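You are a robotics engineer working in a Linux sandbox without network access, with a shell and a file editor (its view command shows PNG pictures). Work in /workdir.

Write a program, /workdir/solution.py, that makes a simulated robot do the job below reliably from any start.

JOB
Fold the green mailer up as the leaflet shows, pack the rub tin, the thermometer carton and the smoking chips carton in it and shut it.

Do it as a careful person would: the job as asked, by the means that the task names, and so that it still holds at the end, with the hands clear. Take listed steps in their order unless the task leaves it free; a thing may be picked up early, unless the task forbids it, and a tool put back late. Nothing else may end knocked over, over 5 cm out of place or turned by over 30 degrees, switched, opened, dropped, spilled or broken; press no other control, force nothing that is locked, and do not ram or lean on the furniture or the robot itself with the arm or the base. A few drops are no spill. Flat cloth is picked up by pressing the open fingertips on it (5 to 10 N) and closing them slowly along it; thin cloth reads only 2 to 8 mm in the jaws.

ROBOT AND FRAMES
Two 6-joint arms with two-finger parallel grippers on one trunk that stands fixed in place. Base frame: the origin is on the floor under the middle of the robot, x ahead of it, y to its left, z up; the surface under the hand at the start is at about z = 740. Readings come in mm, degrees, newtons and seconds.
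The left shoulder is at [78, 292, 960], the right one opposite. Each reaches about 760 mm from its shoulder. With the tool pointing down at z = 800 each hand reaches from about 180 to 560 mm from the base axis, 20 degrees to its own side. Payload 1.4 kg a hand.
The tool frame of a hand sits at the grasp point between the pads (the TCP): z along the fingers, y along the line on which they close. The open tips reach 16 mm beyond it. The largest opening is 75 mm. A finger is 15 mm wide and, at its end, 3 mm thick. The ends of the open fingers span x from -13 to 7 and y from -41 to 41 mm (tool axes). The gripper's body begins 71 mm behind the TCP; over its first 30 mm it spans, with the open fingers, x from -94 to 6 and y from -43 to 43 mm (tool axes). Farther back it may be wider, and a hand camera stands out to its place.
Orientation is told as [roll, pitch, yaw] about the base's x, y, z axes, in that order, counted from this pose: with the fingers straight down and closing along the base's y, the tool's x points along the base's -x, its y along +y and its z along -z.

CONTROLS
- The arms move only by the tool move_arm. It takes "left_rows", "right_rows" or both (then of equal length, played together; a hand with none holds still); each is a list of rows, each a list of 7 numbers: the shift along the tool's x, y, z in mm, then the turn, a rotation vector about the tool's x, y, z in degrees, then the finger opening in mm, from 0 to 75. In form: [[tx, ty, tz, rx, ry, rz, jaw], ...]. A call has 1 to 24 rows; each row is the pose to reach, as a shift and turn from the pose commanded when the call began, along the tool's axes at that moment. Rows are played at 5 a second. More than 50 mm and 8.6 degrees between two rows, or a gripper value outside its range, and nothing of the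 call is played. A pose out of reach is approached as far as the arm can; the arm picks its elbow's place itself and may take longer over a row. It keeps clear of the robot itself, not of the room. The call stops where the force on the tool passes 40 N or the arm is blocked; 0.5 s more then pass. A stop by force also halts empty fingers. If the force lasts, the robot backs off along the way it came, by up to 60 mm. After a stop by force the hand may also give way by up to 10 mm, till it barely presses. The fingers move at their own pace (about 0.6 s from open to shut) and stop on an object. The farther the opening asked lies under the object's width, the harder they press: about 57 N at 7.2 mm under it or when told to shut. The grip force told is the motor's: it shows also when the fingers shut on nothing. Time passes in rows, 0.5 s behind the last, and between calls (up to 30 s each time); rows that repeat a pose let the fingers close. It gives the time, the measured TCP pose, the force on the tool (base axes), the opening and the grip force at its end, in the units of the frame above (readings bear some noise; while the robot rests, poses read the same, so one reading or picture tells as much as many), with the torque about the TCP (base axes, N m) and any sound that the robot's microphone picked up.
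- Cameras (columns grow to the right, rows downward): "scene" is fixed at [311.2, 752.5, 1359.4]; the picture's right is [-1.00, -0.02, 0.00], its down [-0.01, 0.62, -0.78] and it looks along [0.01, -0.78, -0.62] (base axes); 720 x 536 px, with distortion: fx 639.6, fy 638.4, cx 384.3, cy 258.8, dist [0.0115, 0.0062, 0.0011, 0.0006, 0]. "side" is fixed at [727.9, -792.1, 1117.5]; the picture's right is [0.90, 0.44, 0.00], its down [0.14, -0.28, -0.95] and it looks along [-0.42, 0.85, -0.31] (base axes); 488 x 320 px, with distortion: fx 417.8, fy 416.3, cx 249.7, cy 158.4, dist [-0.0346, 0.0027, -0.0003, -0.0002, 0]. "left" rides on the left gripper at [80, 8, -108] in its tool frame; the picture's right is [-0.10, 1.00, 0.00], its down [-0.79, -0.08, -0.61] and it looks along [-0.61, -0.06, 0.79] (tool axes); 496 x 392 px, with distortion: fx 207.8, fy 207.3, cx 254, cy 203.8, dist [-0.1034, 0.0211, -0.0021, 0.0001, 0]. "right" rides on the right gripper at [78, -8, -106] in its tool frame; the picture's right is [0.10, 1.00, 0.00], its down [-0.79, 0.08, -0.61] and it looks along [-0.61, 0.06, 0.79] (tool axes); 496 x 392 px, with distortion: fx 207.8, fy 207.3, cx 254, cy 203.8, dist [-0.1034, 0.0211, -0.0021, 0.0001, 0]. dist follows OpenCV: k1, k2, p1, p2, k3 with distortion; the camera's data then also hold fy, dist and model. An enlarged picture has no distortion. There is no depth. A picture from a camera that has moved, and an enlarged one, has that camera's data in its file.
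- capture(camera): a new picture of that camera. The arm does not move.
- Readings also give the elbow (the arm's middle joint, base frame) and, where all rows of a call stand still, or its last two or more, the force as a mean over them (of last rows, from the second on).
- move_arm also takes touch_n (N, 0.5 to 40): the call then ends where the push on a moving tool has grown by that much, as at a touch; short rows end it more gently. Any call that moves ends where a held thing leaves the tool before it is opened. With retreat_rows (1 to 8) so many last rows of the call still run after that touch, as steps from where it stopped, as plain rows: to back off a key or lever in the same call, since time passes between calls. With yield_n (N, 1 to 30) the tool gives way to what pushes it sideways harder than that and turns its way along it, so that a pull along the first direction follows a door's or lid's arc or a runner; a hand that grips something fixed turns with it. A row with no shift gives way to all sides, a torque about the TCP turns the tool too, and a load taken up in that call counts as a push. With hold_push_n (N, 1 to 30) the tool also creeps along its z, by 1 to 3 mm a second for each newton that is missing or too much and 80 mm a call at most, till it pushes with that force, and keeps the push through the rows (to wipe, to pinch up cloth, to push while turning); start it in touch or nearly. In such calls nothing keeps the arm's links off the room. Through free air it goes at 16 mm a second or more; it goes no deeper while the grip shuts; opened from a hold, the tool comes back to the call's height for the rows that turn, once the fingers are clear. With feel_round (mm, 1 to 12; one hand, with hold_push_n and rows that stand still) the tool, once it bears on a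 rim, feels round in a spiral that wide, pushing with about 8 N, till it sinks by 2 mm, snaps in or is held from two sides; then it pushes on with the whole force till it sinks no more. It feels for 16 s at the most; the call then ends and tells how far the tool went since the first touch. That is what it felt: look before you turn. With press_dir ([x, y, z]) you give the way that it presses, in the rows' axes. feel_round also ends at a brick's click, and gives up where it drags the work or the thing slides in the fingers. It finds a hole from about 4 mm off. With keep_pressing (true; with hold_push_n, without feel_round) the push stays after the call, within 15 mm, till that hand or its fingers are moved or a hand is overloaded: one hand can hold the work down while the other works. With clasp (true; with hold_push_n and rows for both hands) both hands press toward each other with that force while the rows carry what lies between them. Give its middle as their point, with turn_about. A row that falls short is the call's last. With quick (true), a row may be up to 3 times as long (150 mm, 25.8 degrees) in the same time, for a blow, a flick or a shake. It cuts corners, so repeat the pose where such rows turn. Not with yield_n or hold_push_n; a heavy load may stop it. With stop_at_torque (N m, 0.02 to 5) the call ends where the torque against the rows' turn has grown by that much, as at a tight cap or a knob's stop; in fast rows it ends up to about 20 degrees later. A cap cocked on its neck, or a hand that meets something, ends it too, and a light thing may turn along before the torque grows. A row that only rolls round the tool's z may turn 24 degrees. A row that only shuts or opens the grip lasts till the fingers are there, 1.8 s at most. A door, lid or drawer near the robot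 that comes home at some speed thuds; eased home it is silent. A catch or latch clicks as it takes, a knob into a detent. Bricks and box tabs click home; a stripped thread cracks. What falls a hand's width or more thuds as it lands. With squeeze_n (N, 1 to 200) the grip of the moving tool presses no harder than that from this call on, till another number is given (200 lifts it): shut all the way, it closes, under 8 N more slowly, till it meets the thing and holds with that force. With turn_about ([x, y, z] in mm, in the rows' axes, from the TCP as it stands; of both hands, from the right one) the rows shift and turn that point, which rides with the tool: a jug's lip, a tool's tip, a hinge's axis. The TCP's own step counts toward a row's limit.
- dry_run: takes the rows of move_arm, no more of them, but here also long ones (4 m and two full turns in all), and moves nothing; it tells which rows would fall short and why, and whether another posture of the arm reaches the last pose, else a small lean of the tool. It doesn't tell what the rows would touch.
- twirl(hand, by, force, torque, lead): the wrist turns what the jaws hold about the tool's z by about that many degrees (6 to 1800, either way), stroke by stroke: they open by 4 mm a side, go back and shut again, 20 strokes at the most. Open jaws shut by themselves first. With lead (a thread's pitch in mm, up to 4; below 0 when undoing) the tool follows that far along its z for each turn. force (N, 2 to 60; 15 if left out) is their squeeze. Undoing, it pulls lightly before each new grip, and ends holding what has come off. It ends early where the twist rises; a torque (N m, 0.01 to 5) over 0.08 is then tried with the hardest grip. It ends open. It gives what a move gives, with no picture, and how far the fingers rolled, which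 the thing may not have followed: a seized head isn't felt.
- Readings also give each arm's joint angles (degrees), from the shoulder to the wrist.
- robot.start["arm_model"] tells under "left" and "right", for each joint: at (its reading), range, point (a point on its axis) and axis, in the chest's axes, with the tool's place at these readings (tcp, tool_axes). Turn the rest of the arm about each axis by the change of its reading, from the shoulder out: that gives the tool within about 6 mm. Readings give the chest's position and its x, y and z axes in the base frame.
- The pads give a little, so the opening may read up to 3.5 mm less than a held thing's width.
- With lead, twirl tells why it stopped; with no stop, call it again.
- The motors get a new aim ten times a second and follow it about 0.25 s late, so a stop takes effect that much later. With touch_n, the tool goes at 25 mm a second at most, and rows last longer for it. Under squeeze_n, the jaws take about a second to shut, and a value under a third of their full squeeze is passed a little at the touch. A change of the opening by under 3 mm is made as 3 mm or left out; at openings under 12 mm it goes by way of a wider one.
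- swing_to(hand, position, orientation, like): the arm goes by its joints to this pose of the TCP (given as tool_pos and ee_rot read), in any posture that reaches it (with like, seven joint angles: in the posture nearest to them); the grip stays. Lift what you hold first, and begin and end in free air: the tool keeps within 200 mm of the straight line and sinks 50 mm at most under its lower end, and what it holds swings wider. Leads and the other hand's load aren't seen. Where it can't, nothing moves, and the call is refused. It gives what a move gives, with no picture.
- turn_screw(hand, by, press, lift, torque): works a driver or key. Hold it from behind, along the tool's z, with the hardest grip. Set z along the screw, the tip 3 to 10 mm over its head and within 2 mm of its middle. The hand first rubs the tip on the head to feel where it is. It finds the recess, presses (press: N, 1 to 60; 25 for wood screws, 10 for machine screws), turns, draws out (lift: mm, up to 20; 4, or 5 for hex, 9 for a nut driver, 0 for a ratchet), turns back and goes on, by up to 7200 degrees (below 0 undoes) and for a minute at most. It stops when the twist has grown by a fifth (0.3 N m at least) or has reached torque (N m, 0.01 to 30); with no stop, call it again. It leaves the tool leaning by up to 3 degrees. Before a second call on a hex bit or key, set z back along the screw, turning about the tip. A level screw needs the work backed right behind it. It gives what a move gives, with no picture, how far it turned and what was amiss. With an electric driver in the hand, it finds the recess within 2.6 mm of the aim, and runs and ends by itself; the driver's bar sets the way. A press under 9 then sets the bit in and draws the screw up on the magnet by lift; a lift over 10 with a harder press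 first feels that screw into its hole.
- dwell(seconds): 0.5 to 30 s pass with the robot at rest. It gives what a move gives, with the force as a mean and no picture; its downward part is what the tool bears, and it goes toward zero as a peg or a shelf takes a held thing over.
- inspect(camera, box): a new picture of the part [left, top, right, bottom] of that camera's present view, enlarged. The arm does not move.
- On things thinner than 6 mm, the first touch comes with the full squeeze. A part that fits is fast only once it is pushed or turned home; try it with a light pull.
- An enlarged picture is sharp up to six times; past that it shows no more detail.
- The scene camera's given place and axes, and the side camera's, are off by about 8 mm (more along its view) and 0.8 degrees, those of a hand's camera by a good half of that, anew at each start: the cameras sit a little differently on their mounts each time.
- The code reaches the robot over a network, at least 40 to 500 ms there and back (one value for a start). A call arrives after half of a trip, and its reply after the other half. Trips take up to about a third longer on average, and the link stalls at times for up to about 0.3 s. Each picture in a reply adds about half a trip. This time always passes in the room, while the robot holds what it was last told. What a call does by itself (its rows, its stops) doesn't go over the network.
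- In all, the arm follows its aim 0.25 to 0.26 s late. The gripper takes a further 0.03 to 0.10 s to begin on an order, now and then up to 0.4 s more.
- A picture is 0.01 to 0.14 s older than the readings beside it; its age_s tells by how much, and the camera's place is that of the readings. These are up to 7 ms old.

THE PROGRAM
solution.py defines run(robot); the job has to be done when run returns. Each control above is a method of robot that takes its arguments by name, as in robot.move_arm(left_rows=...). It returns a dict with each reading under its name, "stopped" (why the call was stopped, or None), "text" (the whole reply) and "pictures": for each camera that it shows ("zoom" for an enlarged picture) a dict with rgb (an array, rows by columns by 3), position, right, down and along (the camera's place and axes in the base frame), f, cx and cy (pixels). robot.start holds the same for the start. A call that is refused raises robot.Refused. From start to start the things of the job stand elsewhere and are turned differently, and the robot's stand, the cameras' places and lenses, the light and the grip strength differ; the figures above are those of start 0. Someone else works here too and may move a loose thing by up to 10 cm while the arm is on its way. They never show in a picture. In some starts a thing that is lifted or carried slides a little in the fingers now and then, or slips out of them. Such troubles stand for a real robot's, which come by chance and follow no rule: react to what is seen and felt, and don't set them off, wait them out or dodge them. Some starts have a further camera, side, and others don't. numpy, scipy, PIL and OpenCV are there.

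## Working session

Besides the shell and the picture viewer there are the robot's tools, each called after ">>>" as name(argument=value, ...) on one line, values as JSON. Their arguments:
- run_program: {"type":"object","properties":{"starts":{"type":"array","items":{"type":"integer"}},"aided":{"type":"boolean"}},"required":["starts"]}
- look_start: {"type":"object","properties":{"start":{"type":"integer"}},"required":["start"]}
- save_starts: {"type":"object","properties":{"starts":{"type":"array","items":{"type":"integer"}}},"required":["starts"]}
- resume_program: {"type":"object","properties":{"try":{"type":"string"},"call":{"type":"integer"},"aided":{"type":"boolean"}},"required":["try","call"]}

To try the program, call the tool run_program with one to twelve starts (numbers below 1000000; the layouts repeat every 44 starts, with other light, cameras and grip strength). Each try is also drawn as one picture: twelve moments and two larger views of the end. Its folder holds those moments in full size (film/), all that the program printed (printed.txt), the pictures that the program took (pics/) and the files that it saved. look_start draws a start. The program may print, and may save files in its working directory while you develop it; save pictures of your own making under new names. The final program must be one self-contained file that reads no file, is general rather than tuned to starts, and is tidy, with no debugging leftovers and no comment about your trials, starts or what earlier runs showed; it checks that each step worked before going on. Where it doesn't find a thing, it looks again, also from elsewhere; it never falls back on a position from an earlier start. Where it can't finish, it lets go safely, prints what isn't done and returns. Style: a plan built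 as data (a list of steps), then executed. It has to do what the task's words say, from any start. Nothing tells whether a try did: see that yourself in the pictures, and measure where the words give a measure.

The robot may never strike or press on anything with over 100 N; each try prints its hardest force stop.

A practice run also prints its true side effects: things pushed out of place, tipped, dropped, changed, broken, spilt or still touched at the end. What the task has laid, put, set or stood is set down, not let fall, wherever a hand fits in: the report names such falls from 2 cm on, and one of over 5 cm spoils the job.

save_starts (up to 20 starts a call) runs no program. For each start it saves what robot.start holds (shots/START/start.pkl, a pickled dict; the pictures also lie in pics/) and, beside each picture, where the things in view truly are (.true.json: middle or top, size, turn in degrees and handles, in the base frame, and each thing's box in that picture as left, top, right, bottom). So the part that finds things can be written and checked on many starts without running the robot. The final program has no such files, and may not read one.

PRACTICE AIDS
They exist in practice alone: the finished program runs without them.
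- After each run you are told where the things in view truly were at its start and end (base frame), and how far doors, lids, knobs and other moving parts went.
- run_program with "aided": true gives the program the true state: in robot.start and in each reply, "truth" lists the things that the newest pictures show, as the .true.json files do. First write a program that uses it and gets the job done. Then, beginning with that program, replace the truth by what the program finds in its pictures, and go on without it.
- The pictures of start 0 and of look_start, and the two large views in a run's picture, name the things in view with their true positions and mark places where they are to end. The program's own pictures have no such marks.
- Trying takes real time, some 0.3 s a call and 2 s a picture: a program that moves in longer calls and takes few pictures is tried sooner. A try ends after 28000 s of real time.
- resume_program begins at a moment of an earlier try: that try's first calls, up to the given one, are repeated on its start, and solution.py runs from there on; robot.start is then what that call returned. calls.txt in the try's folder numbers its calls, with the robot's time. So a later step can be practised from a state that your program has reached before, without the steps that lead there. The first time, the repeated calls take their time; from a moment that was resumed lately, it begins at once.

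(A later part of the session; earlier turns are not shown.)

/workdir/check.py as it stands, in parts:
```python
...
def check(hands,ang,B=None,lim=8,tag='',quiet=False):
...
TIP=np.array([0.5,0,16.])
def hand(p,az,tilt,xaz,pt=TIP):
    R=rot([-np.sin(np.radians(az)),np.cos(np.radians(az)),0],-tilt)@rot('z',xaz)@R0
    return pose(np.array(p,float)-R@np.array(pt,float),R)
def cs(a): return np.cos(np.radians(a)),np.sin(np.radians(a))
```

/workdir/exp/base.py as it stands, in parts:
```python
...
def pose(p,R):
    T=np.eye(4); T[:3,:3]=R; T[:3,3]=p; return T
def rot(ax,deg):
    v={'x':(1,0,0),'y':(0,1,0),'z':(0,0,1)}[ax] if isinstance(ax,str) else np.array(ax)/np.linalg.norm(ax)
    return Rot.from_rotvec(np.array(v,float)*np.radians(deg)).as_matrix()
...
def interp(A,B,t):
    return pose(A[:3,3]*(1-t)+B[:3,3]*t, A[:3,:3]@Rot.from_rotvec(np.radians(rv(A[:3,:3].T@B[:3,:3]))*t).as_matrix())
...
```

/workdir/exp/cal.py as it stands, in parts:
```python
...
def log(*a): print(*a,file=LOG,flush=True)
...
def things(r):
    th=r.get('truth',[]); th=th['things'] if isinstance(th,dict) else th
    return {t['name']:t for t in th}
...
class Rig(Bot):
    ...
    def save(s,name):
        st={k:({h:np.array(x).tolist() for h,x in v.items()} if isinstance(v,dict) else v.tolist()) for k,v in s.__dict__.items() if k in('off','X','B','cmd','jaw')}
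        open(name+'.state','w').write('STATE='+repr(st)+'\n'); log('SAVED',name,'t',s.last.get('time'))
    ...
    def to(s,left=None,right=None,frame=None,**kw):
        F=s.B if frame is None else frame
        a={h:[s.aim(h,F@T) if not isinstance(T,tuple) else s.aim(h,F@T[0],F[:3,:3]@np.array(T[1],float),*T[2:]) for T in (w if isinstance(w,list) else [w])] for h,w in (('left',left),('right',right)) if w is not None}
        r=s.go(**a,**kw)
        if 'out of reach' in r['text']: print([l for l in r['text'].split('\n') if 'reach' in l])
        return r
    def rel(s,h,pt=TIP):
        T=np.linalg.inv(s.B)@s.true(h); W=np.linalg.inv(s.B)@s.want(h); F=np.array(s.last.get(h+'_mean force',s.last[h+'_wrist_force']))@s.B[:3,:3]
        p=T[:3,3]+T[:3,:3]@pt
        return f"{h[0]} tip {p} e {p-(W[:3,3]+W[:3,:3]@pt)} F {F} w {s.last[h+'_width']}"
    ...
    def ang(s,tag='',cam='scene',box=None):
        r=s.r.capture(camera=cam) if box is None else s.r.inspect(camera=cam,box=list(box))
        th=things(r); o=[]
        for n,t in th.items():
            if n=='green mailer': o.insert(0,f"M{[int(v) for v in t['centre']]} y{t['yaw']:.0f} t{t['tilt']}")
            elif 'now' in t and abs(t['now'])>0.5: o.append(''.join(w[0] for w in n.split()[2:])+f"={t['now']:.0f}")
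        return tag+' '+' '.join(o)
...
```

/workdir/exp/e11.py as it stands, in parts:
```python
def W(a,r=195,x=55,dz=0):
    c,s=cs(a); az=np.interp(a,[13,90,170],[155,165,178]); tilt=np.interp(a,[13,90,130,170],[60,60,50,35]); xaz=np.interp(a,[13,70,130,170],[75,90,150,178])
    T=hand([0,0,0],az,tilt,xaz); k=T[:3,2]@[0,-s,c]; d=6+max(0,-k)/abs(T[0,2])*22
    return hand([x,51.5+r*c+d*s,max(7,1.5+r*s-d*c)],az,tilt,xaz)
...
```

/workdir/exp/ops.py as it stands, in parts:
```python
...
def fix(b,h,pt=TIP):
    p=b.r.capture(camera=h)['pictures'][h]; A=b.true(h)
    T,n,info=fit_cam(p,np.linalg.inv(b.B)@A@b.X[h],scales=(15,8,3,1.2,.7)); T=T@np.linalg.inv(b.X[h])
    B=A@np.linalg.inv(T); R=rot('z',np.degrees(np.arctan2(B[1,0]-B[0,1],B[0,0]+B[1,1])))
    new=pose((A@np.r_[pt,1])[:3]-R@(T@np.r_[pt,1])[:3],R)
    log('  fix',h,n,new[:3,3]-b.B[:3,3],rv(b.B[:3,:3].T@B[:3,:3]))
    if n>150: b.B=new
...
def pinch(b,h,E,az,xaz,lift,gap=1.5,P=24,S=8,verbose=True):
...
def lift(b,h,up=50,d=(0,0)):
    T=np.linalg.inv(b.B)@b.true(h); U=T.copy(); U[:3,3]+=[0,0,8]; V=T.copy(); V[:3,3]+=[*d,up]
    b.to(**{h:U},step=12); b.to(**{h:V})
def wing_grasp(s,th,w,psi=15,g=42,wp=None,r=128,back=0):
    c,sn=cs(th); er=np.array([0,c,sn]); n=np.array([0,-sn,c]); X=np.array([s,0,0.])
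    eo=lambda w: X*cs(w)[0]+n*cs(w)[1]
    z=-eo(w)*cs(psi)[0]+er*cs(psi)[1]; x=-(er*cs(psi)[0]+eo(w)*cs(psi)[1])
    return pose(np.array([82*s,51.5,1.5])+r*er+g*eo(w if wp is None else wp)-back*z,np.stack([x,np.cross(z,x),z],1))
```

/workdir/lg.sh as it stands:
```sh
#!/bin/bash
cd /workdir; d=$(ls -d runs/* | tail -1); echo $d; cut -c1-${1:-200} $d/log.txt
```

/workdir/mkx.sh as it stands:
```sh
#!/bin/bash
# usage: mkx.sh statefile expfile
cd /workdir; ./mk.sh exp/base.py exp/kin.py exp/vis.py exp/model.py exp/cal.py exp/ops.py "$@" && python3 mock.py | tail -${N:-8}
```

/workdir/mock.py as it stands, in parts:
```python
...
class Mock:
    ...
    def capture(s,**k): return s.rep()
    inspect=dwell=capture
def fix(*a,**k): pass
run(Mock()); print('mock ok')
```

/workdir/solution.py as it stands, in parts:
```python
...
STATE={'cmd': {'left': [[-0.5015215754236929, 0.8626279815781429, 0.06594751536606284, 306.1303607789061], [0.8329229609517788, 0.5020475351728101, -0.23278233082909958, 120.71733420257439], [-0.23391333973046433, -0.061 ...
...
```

>>> resume_program(try="022_start16", call=36, aided=true)

```text
start 16: the program ran to its end; ended at 98 s after 42 calls; force stops 0; side effects: gift mailer left inner is still touched; picture: runs/023_start16/film.png
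truly, at the start (base frame, mm): green mailer middle [384.0, 6.0, 741.0], turned -92.0 degrees; rub tin middle [377.0, 312.0, 748.0], turned 58.0 degrees; green mailer inside top [388.0, 6.0, 743.0], turned -92.0 degrees; thermometer carton middle [599.0, -280.0, 748.0], turned 98.0 degrees; smoking chips carton middle [612.0, 310.0, 748.0], turned -140.0 degrees; green mailer left wall top middle [391.0, 174.0, 741.0], turned to -0.0 degrees (shut 90.0, open 0.0); green mailer left outer wall middle [389.0, 135.0, 741.0], turned to -0.0 degrees (shut 90.0, open 0.0); green mailer left inner wall middle [393.0, 212.0, 741.0], turned to -0.0 degrees (shut 90.0, open 0.0); green mailer left front ear middle [303.0, 123.0, 741.0], turned to -0.0 degrees (shut 90.0, open 0.0); green mailer right front ear middle [294.0, -103.0, 741.0], turned to -0.0 degrees (shut 90.0, open 0.0); green mailer left back ear middle [474.0, 116.0, 741.0], turned to 0.0 degrees (shut 90.0, open 0.0); green mailer front wall middle [297.0, 10.0, 741.0], turned to 0.0 degrees (shut 90.0, open 0.0); green mailer right outer wall middle [379.0, -122.0, 741.0], turned to -0.0 degrees (shut 90.0, open 0.0); green mailer right wall top middle [377.0, -161.0, 741.0], turned to -0.0 degrees (shut 90.0, open 0.0); green mailer back wall middle [471.0, 3.0, 741.0], turned to -0.0 degrees (shut 90.0, open 0.0); green mailer right inner wall middle [376.0, -199.0, 741.0], turned to -0.0 degrees (shut 90.0, open 0.0)
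truly, at the end (base frame, mm): green mailer middle [372.0, 11.0, 742.0], turned -97.0 degrees; rub tin middle [377.0, 312.0, 748.0], turned 58.0 degrees; green mailer inside top [376.0, 10.0, 743.0], turned -97.0 degrees; thermometer carton middle [601.0, -279.0, 748.0], turned 98.0 degrees; smoking chips carton middle [612.0, 310.0, 748.0], turned -140.0 degrees; green mailer left inner wall middle [397.0, 215.0, 741.0], turned to 0.3 degrees (shut 90.0, open 0.0); green mailer left wall top middle [392.0, 177.0, 741.0], turned to -0.2 degrees (shut 90.0, open 0.0); green mailer left outer wall middle [388.0, 139.0, 742.0], turned to -0.0 degrees (shut 90.0, open 0.0); green mailer left back ear middle [443.0, 116.0, 775.0], turned to -1.2 degrees (shut 90.0, open 0.0); green mailer left front ear middle [301.0, 133.0, 742.0], turned to 0.4 degrees (shut 90.0, open 0.0); green mailer right lid wing middle [411.0, -103.0, 860.0], turned to -0.0 degrees (shut 90.0, open 0.0); green mailer left lid wing middle [438.0, 112.0, 860.0], turned to -0.5 degrees (shut 90.0, open 0.0); green mailer right back ear middle [416.0, -108.0, 775.0], turned to -1.2 degrees (shut 90.0, open 0.0); green mailer back wall middle [429.0, 4.0, 777.0], turned to 80.6 degrees (shut 90.0, open 0.0); green mailer tuck flap middle [406.0, 7.0, 940.0], turned to 1.0 degrees (shut 90.0, open 0.0); green mailer front wall middle [286.0, 21.0, 742.0], turned to 0.0 degrees (shut 90.0, open 0.0)
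truly, parts that move: green mailer left wall top turns from 90 (shut) to 0 (open) degrees: -0 at the start, -0.3 to -0 on the way, -0.2 at the end; green mailer left outer wall turns from 90 (shut) to 0 (open) degrees: -0 at the start, -0.1 to -0 on the way, -0 at the end; green mailer left inner wall turns from 90 (shut) to 0 (open) degrees: -0 at the start, -0 to 0.3 on the way, 0.3 at the end; green mailer left front ear turns from 90 (shut) to 0 (open) degrees: -0 at the start, -0 to 0.4 on the way, 0.4 at the end; green mailer right front ear turns from 90 (shut) to 0 (open) degrees: -0 at the start, -0 to -0 on the way, 0 at the end; green mailer left back ear turns from 90 (shut) to 0 (open) degrees: 0 at the start, -8 to 0 on the way, -1.2 at the end; green mailer front wall turns from 90 (shut) to 0 (open) degrees: 0 at the start, 0 to 0 on the way, 0 at the end; green mailer right outer wall turns from 90 (shut) to 0 (open) degrees: -0 at the start, -0 to -0 on the way, -0 at the end
```

```bash
cd /workdir && ./lg.sh
```

```text
runs/023_start16
r tip [110.7 247.6  10.7] e [ 0.7 -0.   3.7] F [ 0.2 -2.8  0.9] w 0.0  M[384, 6, 741] y-92 t0 bw=13 l=-1
r tip [ 55.9 245.9   7.9] e [ 0.9 -1.7  0.9] F [ 0.8 -3.1  1. ] w 0.0  M[384, 6, 741] y-92 t0 l=-1 bw=13
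30 r tip [ 58.5 232.5  68.6] e [  3.5   0.9 -10.9] F [ 0.7 -3.  -2.2] w 0.0  M[384, 6, 741] y-92 t0 l=2 bw=26 
60 r tip [ 64.1 169.  144.9] e [  9.1   3.4 -15.8] F [ 1.   3.4 -1.8] w 0.0  M[385, 6, 741] y-92 t0 bw=51 l=8 
90 r tip [ 63.1  71.  189. ] e [ 8.1  7.6 -7.5] F [ 1.5  2.5 -0.7] w 0.0  M[385, 6, 741] y-92 t0 bw=83 l=8  M[385, 6, 741] y-92 t0 bw=83 l=8
108 r tip [ 66.2  31.7 195.6] e [11.2 34.8  6.7] F [4.3 6.3 2.4] w 0.0  M[375, 5, 741] y-99 t0 bw=89 l=7 
r tip [ 64.6 214.5 133.6] e [9.6 9.9 9.5] F [ 3.9 -1.7  2.2] w 0.0 l tip [-50.8  -1.8   2.5] e [50.9 78.6 60.1] F [-2.6 -2.9 24. ] w 0.0  M[376, 5, 741] y-99 t0 tf=1 bw=45 l=2
hold l tip [-204.7   -7.     0.7] e [17.  37.6 33.9] F [ 0.6 -2.3 19.2] w 59.6
 M[372, 11, 742] y-97 t0 tf=1 l=1 bw=45
SAVED h t 77.5
90 r tip [ 56.5  68.7 195.9] e [ 1.5  5.3 -0.6] F [-0.1  2.8  1.1] w 0.0  M[372, 11, 742] y-97 t0 tf=1 l=5 bw=81  M[372, 11, 742] y-97 t0 tf=1 l=5 bw=81
120 r tip [ 53.6 -34.1 178.1] e [-1.4  6.7  4.7] F [-0.6  2.7  1. ] w 0.0  M[372, 11, 742] y-97 t0 tf=1 l=7 bw=109  M[372, 11, 742] y-97 t0 tf=1 l=7 bw=109
150 r tip [  49.6 -105.   113.2] e [-5.4  9.4  9. ] F [1.7 1.  1.9] w 0.0  M[372, 11, 742] y-97 t0 tf=1 lbe=-1 l=12  M[372, 11, 742] y-97 t0 tf=1 lbe=-2 l=12
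165 r tip [  46.  -123.5   69. ] e [-9.  11.8 11.2] F [-0.5  2.1  3.6] w 0.0  M[372, 11, 742] y-97 t0 tf=1 l=32 lbe=-5  M[372, 11, 742] y-97 t0 tf=1 l=32 lbe=-5
174 r tip [  45.3 -127.4   38.9] e [-9.7 14.4 11. ] F [0.6 1.5 2.1] w 0.1  M[372, 11, 742] y-97 t0 tf=1 l=46 lbe=-8  M[372, 11, 742] y-97 t0 tf=1 l=46 lbe=-8
r tip [ 55.6 116.2 186.4] e [ 0.6 -1.1  0.6] F [ 0.6 -2.1 -1.2] w 0.0 l tip [-198.9   -7.2    3.6] e [17.3 37.  34.4] F [-1.1 -3.2 19. ] w 59.6  M[372, 11, 742] y-97 t0 lbe=-1 tf=1 l=22 rbe=-1 bw=81
 M[372, 11, 742] y-97 t0 lbe=-1 rbe=-1 bw=81 tf=1  M[372, 11, 742] y-97 t0 lbe=-1 rbe=-1 bw=81 tf=1
SAVED i t 97.9
```

```bash
cd /workdir
ls runs/023_start16/pics | tr '\n' ' '; cat grid.py | head -20
```

```text
046_right.json 046_right.png 049_right.json 049_right.png 051_right.json 051_right.png 053_right.json 053_right.png 056_right.json 056_right.png 058_right.json 058_right.png 059_side.json 059_side.png 061_right.json 061_right.png 064_right.json 064_right.png 072_right.json 072_right.png 075_right.json 075_right.png 076_left.json 076_left.png 078_right.json 078_right.png 079_left.json 079_left.png 082_right.json 082_right.png 083_left.json 083_left.png 085_right.json 085_right.png 086_left.json 086_left.png 088_right.json 088_right.png 089_left.json 089_left.png 092_scene.json 092_scene.png 094_right.json 094_right.png 095_side.json 095_side.png import sys, numpy as np
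from PIL import Image, ImageDraw
def grid(files, out, cols=3, w=None, label=True):
    ims=[Image.open(f).convert('RGB') for f in files]
    if w: ims=[i.resize((w,int(i.height*w/i.width)),Image.LANCZOS) for i in ims]
    W=max(i.width for i in ims); H=max(i.height for i in ims)
    rows=(len(ims)+cols-1)//cols
    g=Image.new('RGB',(W*cols,H*rows))
    for k,i in enumerate(ims):
        if label: ImageDraw.Draw(i).text((3,3),files[k].split('/')[-1],fill=(255,255,0))
        g.paste(i,((k%cols)*W,(k//cols)*H))
    g.save(out)
if __name__=='__main__':
    grid(sys.argv[4:],sys.argv[1],int(sys.argv[2]),int(sys.argv[3]) or None)
```

```bash
cd /workdir && p=runs/023_start16/pics; python3 grid.py v/a.png 3 440 $p/059_side.png $p/061_right.png $p/083_left.png $p/086_left.png $p/089_left.png $p/095_side.png
```

```text
(no output)
```

View /workdir/v/a.png

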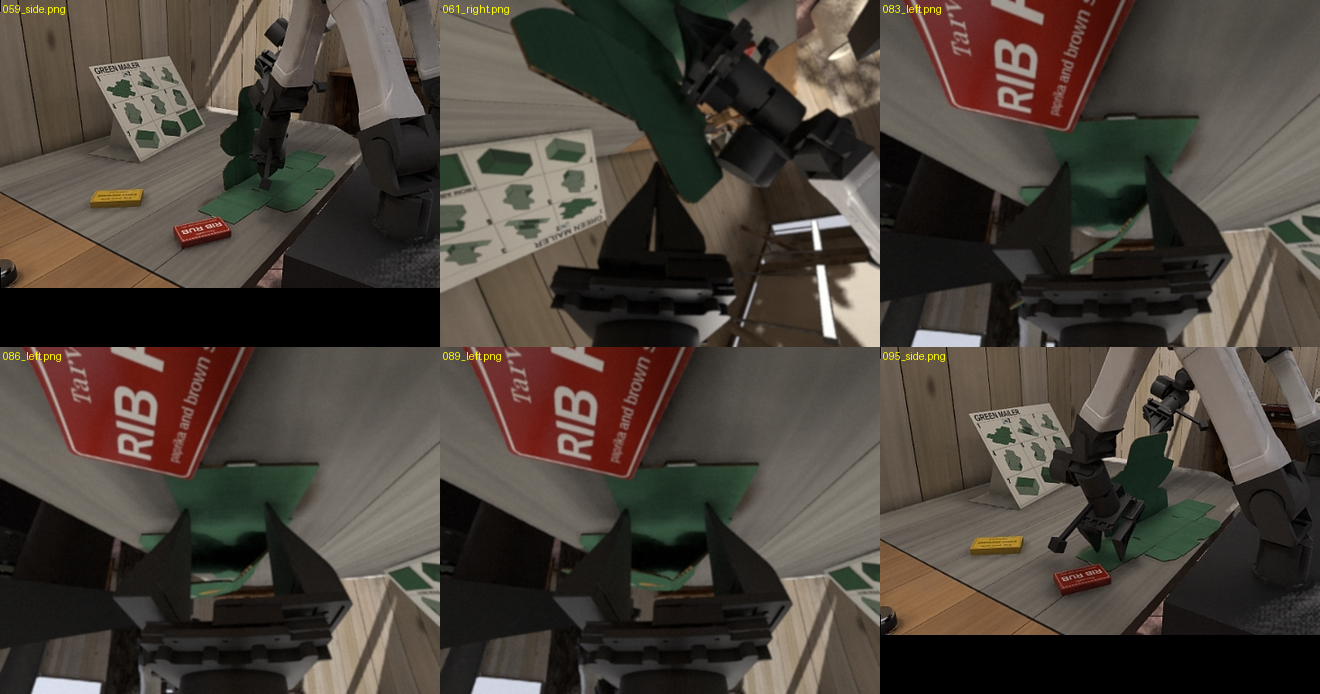

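```bash
cd /workdir
cat > tmp1.py <<'E'
from check import *
def lean(p,ax,ay,xaz,pt=TIP):
    v=np.tan(np.radians([ax,ay])); return hand(p,np.degrees(np.arctan2(v[1],v[0])),np.degrees(np.arctan(np.hypot(*v))),xaz,pt)
PT=np.array([6.5,0,16])
def FW(a,r=62,x=25):
    c,s=cs(a); d=np.interp(a,[10,70],[9,4]); return lean([x,-51.5-r*c-d*s,max(3,1.5+r*s-d*c)],-28,np.interp(a,[10,90],[22,15]),180,PT)
for a in (10,30,60,90,110,125,145,165):
    h={'right':(FW(a),0)}
    if a<130: h['left']=(lean([-30,38,3],30,-5,0,PT),0)
    check(h,{'bw':42,'fw':a},tag=f'{a}')
def W(a,r=195,x=55,dz=0):
    c,s=cs(a); az=np.interp(a,[13,90,170],[155,165,178]); tilt=np.interp(a,[13,90,130,170],[60,60,45,30]); xaz=np.interp(a,[13,70,130,170],[75,90,150,178])
    T=hand([0,0,0],az,tilt,xaz); k=T[:3,2]@[0,-s,c]; d=6+max(0,-k)/abs(T[0,2])*22
    return hand([x,51.5+r*c+d*s,max(7,1.5+r*s-d*c)],az,tilt,xaz)
for a,r,l in ((125,195,0),(130,160,0),(135,120,0),(140,90,0),(145,60,0),(155,55,-20),(168,55,-45)):
    check({'right':(W(a,r),0),'left':(hand([-200,0,3],0,30,0,PT),60)},{'bw':a,'fw':85,'l':l},tag=f'{a}')
E
python3 tmp1.py
```

```text
10 R q[59, 23, 143, -20, 93, -32] fw:finger=1 L q[31, 47, 91, 30, 62, -56]
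30 R q[57, 18, 141, -12, 91, -33] fw:finger=1 L q[31, 47, 91, 30, 62, -56]
60 R q[52, 15, 135, -1, 86, -37] fw:finger=3 L q[31, 47, 91, 30, 62, -56]
90 R q[46, 17, 127, 6, 82, -41] fw:finger=5 L q[31, 47, 91, 30, 62, -56]
110 R q[44, 20, 123, 7, 80, -44] fw:finger=8 L q[31, 47, 91, 30, 62, -56] HANDS plate-plate=27
125 R q[42, 23, 121, 7, 79, -45] L q[31, 47, 91, 30, 62, -56] HANDS plate-plate=15
145 R q[40, 27, 118, 5, 79, -47]
165 R q[39, 32, 117, 3, 78, -48]
125 R q[27, 3, 125, 20, 54, -17] tf:finger=2 L q[9, 30, 121, 23, 60, -79] llw:finger=2
130 R q[27, 9, 126, 15, 55, -23] l:finger=4 tf:finger=3 L q[9, 30, 121, 23, 60, -79] llw:finger=5
135 R q[27, 17, 124, 11, 56, -28] l:finger=5 L q[9, 30, 121, 23, 60, -79] llw:finger=5
140 R q[26, 24, 121, 10, 57, -33] l:finger=6 L q[9, 30, 121, 23, 60, -79]
145 R q[26, 31, 116, 10, 57, -38] bw:finger=8 l:finger=8 L q[9, 30, 121, 23, 60, -79]
155 R q[28, 32, 114, 13, 61, -44] L q[9, 30, 121, 23, 60, -79]
168 R q[31, 34, 113, 16, 65, -52] L q[9, 30, 121, 23, 60, -79]
```

```bash
cd /workdir && python3 - <<'E'
s=open('exp/ops.py').read()
s=s[:s.index('def wing_grasp')]
s+='''PT=np.array([6.5,0,16])
def lean(p,ax,ay,xaz,pt=PT):
    v=np.tan(np.radians([ax,ay])); return hand(p,np.degrees(np.arctan2(v[1],v[0])),np.degrees(np.arctan(np.hypot(*v))),xaz,pt)
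def press(b,h,H,P=20,jaw=0,top=60):
    b.to(**{h:H(top)},jaw=jaw); b.to(**{h:H(9)},hold=1); b.to(**{h:(H(5),[0,0,-4],PT)},step=4); b.to(**{h:(H(5),[0,0,-P],PT)},step=10,hold=1); log('press',b.rel(h,PT))
def sync(b,cam='scene'):
    m=things(b.r.capture(camera=cam)).get('green mailer')
    if m: b.B=b.G@pose([*m['centre'][:2],740],rot('z',m['yaw']))
    else: log('no sync')
def W(a,r=195,x=55):
    c,s=cs(a); az=np.interp(a,[13,90,170],[155,165,178]); tilt=np.interp(a,[13,90,130,170],[60,60,45,30]); xaz=np.interp(a,[13,70,130,170],[75,90,150,178])
    T=hand([0,0,0],az,tilt,xaz); k=T[:3,2]@[0,-s,c]; d=6+max(0,-k)/abs(T[0,2])*22
    return hand([x,51.5+r*c+d*s,max(7,1.5+r*s-d*c)],az,tilt,xaz)
def FW(a,r=62,x=25):
    c,s=cs(a); d=np.interp(a,[10,70],[9,4]); return lean([x,-51.5-r*c-d*s,max(2,1.5+r*s-d*c)],-28,np.interp(a,[10,90],[22,15]),180)
'''
open('exp/ops.py','w').write(s)
s=open('exp/cal.py').read().replace("k in('off','X','B','cmd','jaw')","k in('off','X','B','cmd','jaw','G','B0')")
open('exp/cal.py','w').write(s)
s=open('mock.py').read().replace("def fix(*a,**k): pass","def fix(*a,**k): pass\nsync=fix")
open('mock.py','w').write(s)
E
cat > exp/e12.py <<'E'
def run(robot):
    b=Rig(robot,STATE); b.G=b.B@np.linalg.inv(pose([384,6,740],rot('z',-92)))
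    b.to(right=[hand([175,240,20],155,60,75),W(7,x=110)],jaw=0)
    b.to(right=W(7),step=12)
    b.to(right=[W(t) for t in np.linspace(7,86,14)],step=20,hold=1); log(b.rel('right'),b.ang(cam='right'))
    b.to(right=[W(t) for t in np.linspace(86,30,8)],step=25); b.to(right=W(30,x=170)); log(b.ang(cam='right'))
    b.to(right=[lean([170,100,150],-30,10,130),lean([60,-90,70],-10,0,180)],step=40)
    lift(b,'left',60,(-130,-20)); log(b.ang(cam='right'))
    b.save('h')
    I,u,q,IN=pinch(b,'right',[35,-123],-90,180,27,S=7)
    b.to(right=I(27,6),jaw=75,hold=1); lift(b,'right',40,(0,-5)); log(b.ang(cam='right'))
    b.to(right=lean([25,-135,40],-28,22,180),jaw=0)
    press(b,'left',lambda z: lean([-30,38,z],30,-5,0),P=22)
    b.to(right=lean([25,-135,5],-28,22,180),hold=2); log(b.rel('right',PT),b.ang(cam='right'))
    b.save('i')
    b.to(right=FW(9),step=8,hold=1); log(b.rel('right',PT),b.ang(cam='right')); a0=9
    for a in (30,60,90,125):
        b.to(right=[FW(t) for t in np.linspace(a0,a,5)],step=12,hold=1); a0=a; log(a,b.rel('right',PT),b.ang(cam='right'))
    lift(b,'left',70,(-130,0)); log(b.rel('right',PT),b.ang(cam='right'))
    for a in (150,170):
        b.to(right=[FW(t) for t in np.linspace(a0,a,4)],step=12,hold=1); a0=a; log(a,b.rel('right',PT),b.ang(cam='right'))
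    b.to(right=[FW(t) for t in np.linspace(170,80,8)],step=15); b.to(right=lean([60,-75,110],-28,15,180)); log(b.ang(cam='right'),b.ang(cam='side'))
    b.save('j')
E
./mkx.sh runs/022_start16/g.state exp/e12.py
```

```text
mock ok
```

>>> resume_program(try="022_start16", call=36, aided=true)

```text
start 16: the program ran to its end; ended at 128 s after 58 calls; force stops 0; side effects: none; picture: runs/024_start16/film.png
truly, at the start (base frame, mm): green mailer middle [384.0, 6.0, 741.0], turned -92.0 degrees; rub tin middle [377.0, 312.0, 748.0], turned 58.0 degrees; green mailer inside top [388.0, 6.0, 743.0], turned -92.0 degrees; thermometer carton middle [599.0, -280.0, 748.0], turned 98.0 degrees; smoking chips carton middle [612.0, 310.0, 748.0], turned -140.0 degrees; green mailer left wall top middle [391.0, 174.0, 741.0], turned to -0.0 degrees (shut 90.0, open 0.0); green mailer left outer wall middle [389.0, 135.0, 741.0], turned to -0.0 degrees (shut 90.0, open 0.0); green mailer left inner wall middle [393.0, 212.0, 741.0], turned to -0.0 degrees (shut 90.0, open 0.0); green mailer left front ear middle [303.0, 123.0, 741.0], turned to -0.0 degrees (shut 90.0, open 0.0); green mailer right front ear middle [294.0, -103.0, 741.0], turned to -0.0 degrees (shut 90.0, open 0.0); green mailer left back ear middle [474.0, 116.0, 741.0], turned to 0.0 degrees (shut 90.0, open 0.0); green mailer front wall middle [297.0, 10.0, 741.0], turned to 0.0 degrees (shut 90.0, open 0.0); green mailer right outer wall middle [379.0, -122.0, 741.0], turned to -0.0 degrees (shut 90.0, open 0.0); green mailer right wall top middle [377.0, -161.0, 741.0], turned to -0.0 degrees (shut 90.0, open 0.0); green mailer back wall middle [471.0, 3.0, 741.0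], turned to -0.0 degrees (shut 90.0, open 0.0); green mailer right inner wall middle [376.0, -199.0, 741.0], turned to -0.0 degrees (shut 90.0, open 0.0)
truly, at the end (base frame, mm): green mailer middle [398.0, 5.0, 742.0], turned -84.0 degrees; rub tin middle [377.0, 312.0, 748.0], turned 58.0 degrees; green mailer inside top [402.0, 6.0, 743.0], turned -84.0 degrees; thermometer carton middle [601.0, -279.0, 748.0], turned 98.0 degrees; smoking chips carton middle [612.0, 310.0, 748.0], turned -140.0 degrees; green mailer left back ear middle [466.0, 126.0, 759.0], turned to 0.0 degrees (shut 90.0, open 0.0); green mailer left wall top middle [380.0, 172.0, 742.0], turned to 0.0 degrees (shut 90.0, open 0.0); green mailer left inner wall middle [376.0, 210.0, 742.0], turned to -0.0 degrees (shut 90.0, open 0.0); green mailer left outer wall middle [384.0, 134.0, 742.0], turned to 0.1 degrees (shut 90.0, open 0.0); green mailer front wall middle [313.0, -4.0, 751.0], turned to 15.0 degrees (shut 90.0, open 0.0); green mailer left lid wing middle [541.0, 130.0, 803.0], turned to 0.0 degrees (shut 90.0, open 0.0); green mailer right front ear middle [327.0, -116.0, 750.0], turned to 0.0 degrees (shut 90.0, open 0.0); green mailer left front ear middle [302.0, 108.0, 750.0], turned to 0.0 degrees (shut 90.0, open 0.0); green mailer right outer wall middle [412.0, -123.0, 742.0], turned to 0.1 degrees (shut 90.0, open 0.0); green mailer back wall middle [480.0, 14.0, 760.0], turned to 30.6 degrees (shut 90.0, open 0.0); green mailer right wall top middle [417.0, -162.0, 742.0], turned to 0.0 degrees (shut 90.0, open 0.0)
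truly, parts that move: green mailer left wall top turns from 90 (shut) to 0 (open) degrees: -0 at the start, -0 to -0 on the way, 0 at the end; green mailer left outer wall turns from 90 (shut) to 0 (open) degrees: -0 at the start, -0 to 0.3 on the way, 0.1 at the end; green mailer left inner wall turns from 90 (shut) to 0 (open) degrees: -0 at the start, -0 to -0 on the way, -0 at the end; green mailer left front ear turns from 90 (shut) to 0 (open) degrees: -0 at the start, -0 to -0 on the way, 0 at the end; green mailer right front ear turns from 90 (shut) to 0 (open) degrees: -0 at the start, -0 to -0 on the way, 0 at the end; green mailer left back ear turns from 90 (shut) to 0 (open) degrees: 0 at the start, 0 to 0 on the way, 0 at the end; green mailer front wall turns from 90 (shut) to 0 (open) degrees: 0 at the start, 0 to 36 on the way, 15 at the end; green mailer right outer wall turns from 90 (shut) to 0 (open) degrees: -0 at the start, -0 to 0.3 on the way, 0.1 at the end
["right hand out of reach, approached as far as the arm can: row 8 (row 8: the arm would meet the robot's body; short by 6.0 mm and 5.0 degrees)"]
```

```bash
cd /workdir && ./lg.sh
```

```text
runs/024_start16
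r tip [ 65.   88.3 184.9] e [ 10.   10.2 -10.2] F [ 1.3  1.9 -1.4] w 0.0  M[385, 6, 741] y-92 t0 bw=78 l=8
 M[385, 6, 741] y-92 t0 bw=33 l=1
 M[381, 9, 742] y-92 t0 bw=32
SAVED h t 73.5
  fix right 387 [-6.9  3.7 -4.8] [8.7 0.8 0.6]
  aim [-0.5  0.6 12.4]
  down r tip [ 34.2 -49.2  11.9] e [-4.8  7.4 17. ] F [-2.   1.8  8.2] w 74.8 [  34.4 -125.5    7.2]
  shut r tip [ 37.3 -51.9   6.6] e [-24.3  48.2  57.9] F [ 1.3  1.4 26.3] w 69.6  M[380, 9, 741] y-92 t0 bw=32
   9 r tip [ 36.6 -48.5   7.8] e [-14.4  32.   58. ] F [-0.2 -1.7 25.6] w 69.2  M[380, 9, 741] y-92 t0 fw=10 bw=32
   18 r tip [ 36.4 -47.7   7.4] e [-6.2 15.4 61. ] F [ 0.2 -2.1 25.2] w 68.3  M[380, 9, 741] y-92 t0 fw=18 bw=32
   27 r tip [ 35.9 -47.7   7.1] e [ 1.1 -2.2 68. ] F [ 1.1 -3.  25.1] w 68.0  M[380, 9, 741] y-92 t0 fw=28 bw=32
 M[380, 9, 741] y-92 t0 fw=8 bw=32
press l tip [-36.5  35.8   5.4] e [43.1 50.4 65.8] F [-0.2 -1.1 24. ] w 0.0
r tip [  26.9 -132.1    9.6] e [1.9 2.9 4.6] F [0.  0.1 1.3] w 0.1  M[380, 9, 741] y-92 t0 bw=32 fw=8
SAVED i t 107.6
r tip [  29.6 -127.9    5.8] e [  4.6 -13.8   3.5] F [ 4.2 -6.   9.9] w 0.4  M[380, 9, 741] y-92 t0 fw=8 bw=32
30 r tip [  29.2 -118.7   19.5] e [ 4.2 -9.8 -6.7] F [-0.4 -1.9 -1.4] w 0.0  M[380, 9, 741] y-92 t0 fw=17 bw=32
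60 r tip [  33.3 -110.2   37.4] e [  8.3 -23.5 -15.3] F [-0.5 -4.4 -2.1] w 0.0  M[382, 8, 743] y-91 t1 fw=27 bw=31
90 r tip [ 42.3 -93.4  45. ] e [ 17.3 -37.9 -18.5] F [ 2.5 -8.3 -0.6] w 0.0  M[391, 6, 741] y-87 t0 fw=36 bw=31
125 r tip [ 24.9 -17.1  48.3] e [-0.1  2.1 -6.3] F [ 0.1 -0.2 -0.3] w 0.1  M[399, 5, 741] y-84 t0 bw=31 fw=15
r tip [ 23.2 -14.4  49.2] e [-1.8  4.8 -5.4] F [-0.4  0.6  0.5] w 0.1  M[398, 5, 742] y-84 t0 fw=15 bw=31
150 r tip [26.1  2.  28.5] e [ 1.1  1.8 -7.5] F [ 1.  -2.7  0.1] w 0.1  M[398, 5, 742] y-84 t0 fw=15 bw=31
170 r tip [27.2  8.3  9.4] e [ 2.2 -0.5 -6.8] F [ 0.6 -1.4  1.4] w 0.1  M[398, 5, 741] y-84 t0 fw=15 bw=31
 M[398, 5, 742] y-84 t0 fw=15 bw=31  M[398, 5, 742] y-84 t0 fw=15 bw=31
SAVED j t 127.7
```

```bash
cd /workdir
p=runs/023_start16/pics; q=runs/024_start16/pics; ls $q | grep png | tr '\n' ' '; python3 - <<'E'
from PIL import Image
import glob
p='/workdir/runs/023_start16/pics/'; q=sorted(glob.glob('/workdir/runs/024_start16/pics/*right.png'))
a=Image.open(p+'092_scene.png').convert('RGB'); b=Image.open(q[3]).convert('RGB'); c=Image.open(q[10]).convert('RGB'); d=Image.open(p+'094_right.png').convert('RGB')
g=Image.new('RGB',(1216,784)); g.paste(a.crop((100,0,720,392)),(0,0)); g.paste(b,(720,0)); g.paste(c,(0,392)); g.paste(d,(720,392)); g.save('/workdir/v/a.png'); print(q[3],q[10])
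E
```

```text
047_right.png 053_right.png 057_right.png 062_right.png 065_right.png 072_right.png 074_right.png 076_right.png 079_right.png 083_right.png 092_right.png 094_right.png 096_right.png 099_right.png 101_right.png 103_right.png 107_right.png 109_right.png 111_right.png 115_right.png 116_side.png /workdir/runs/024_start16/pics/062_right.png /workdir/runs/024_start16/pics/092_right.png
```

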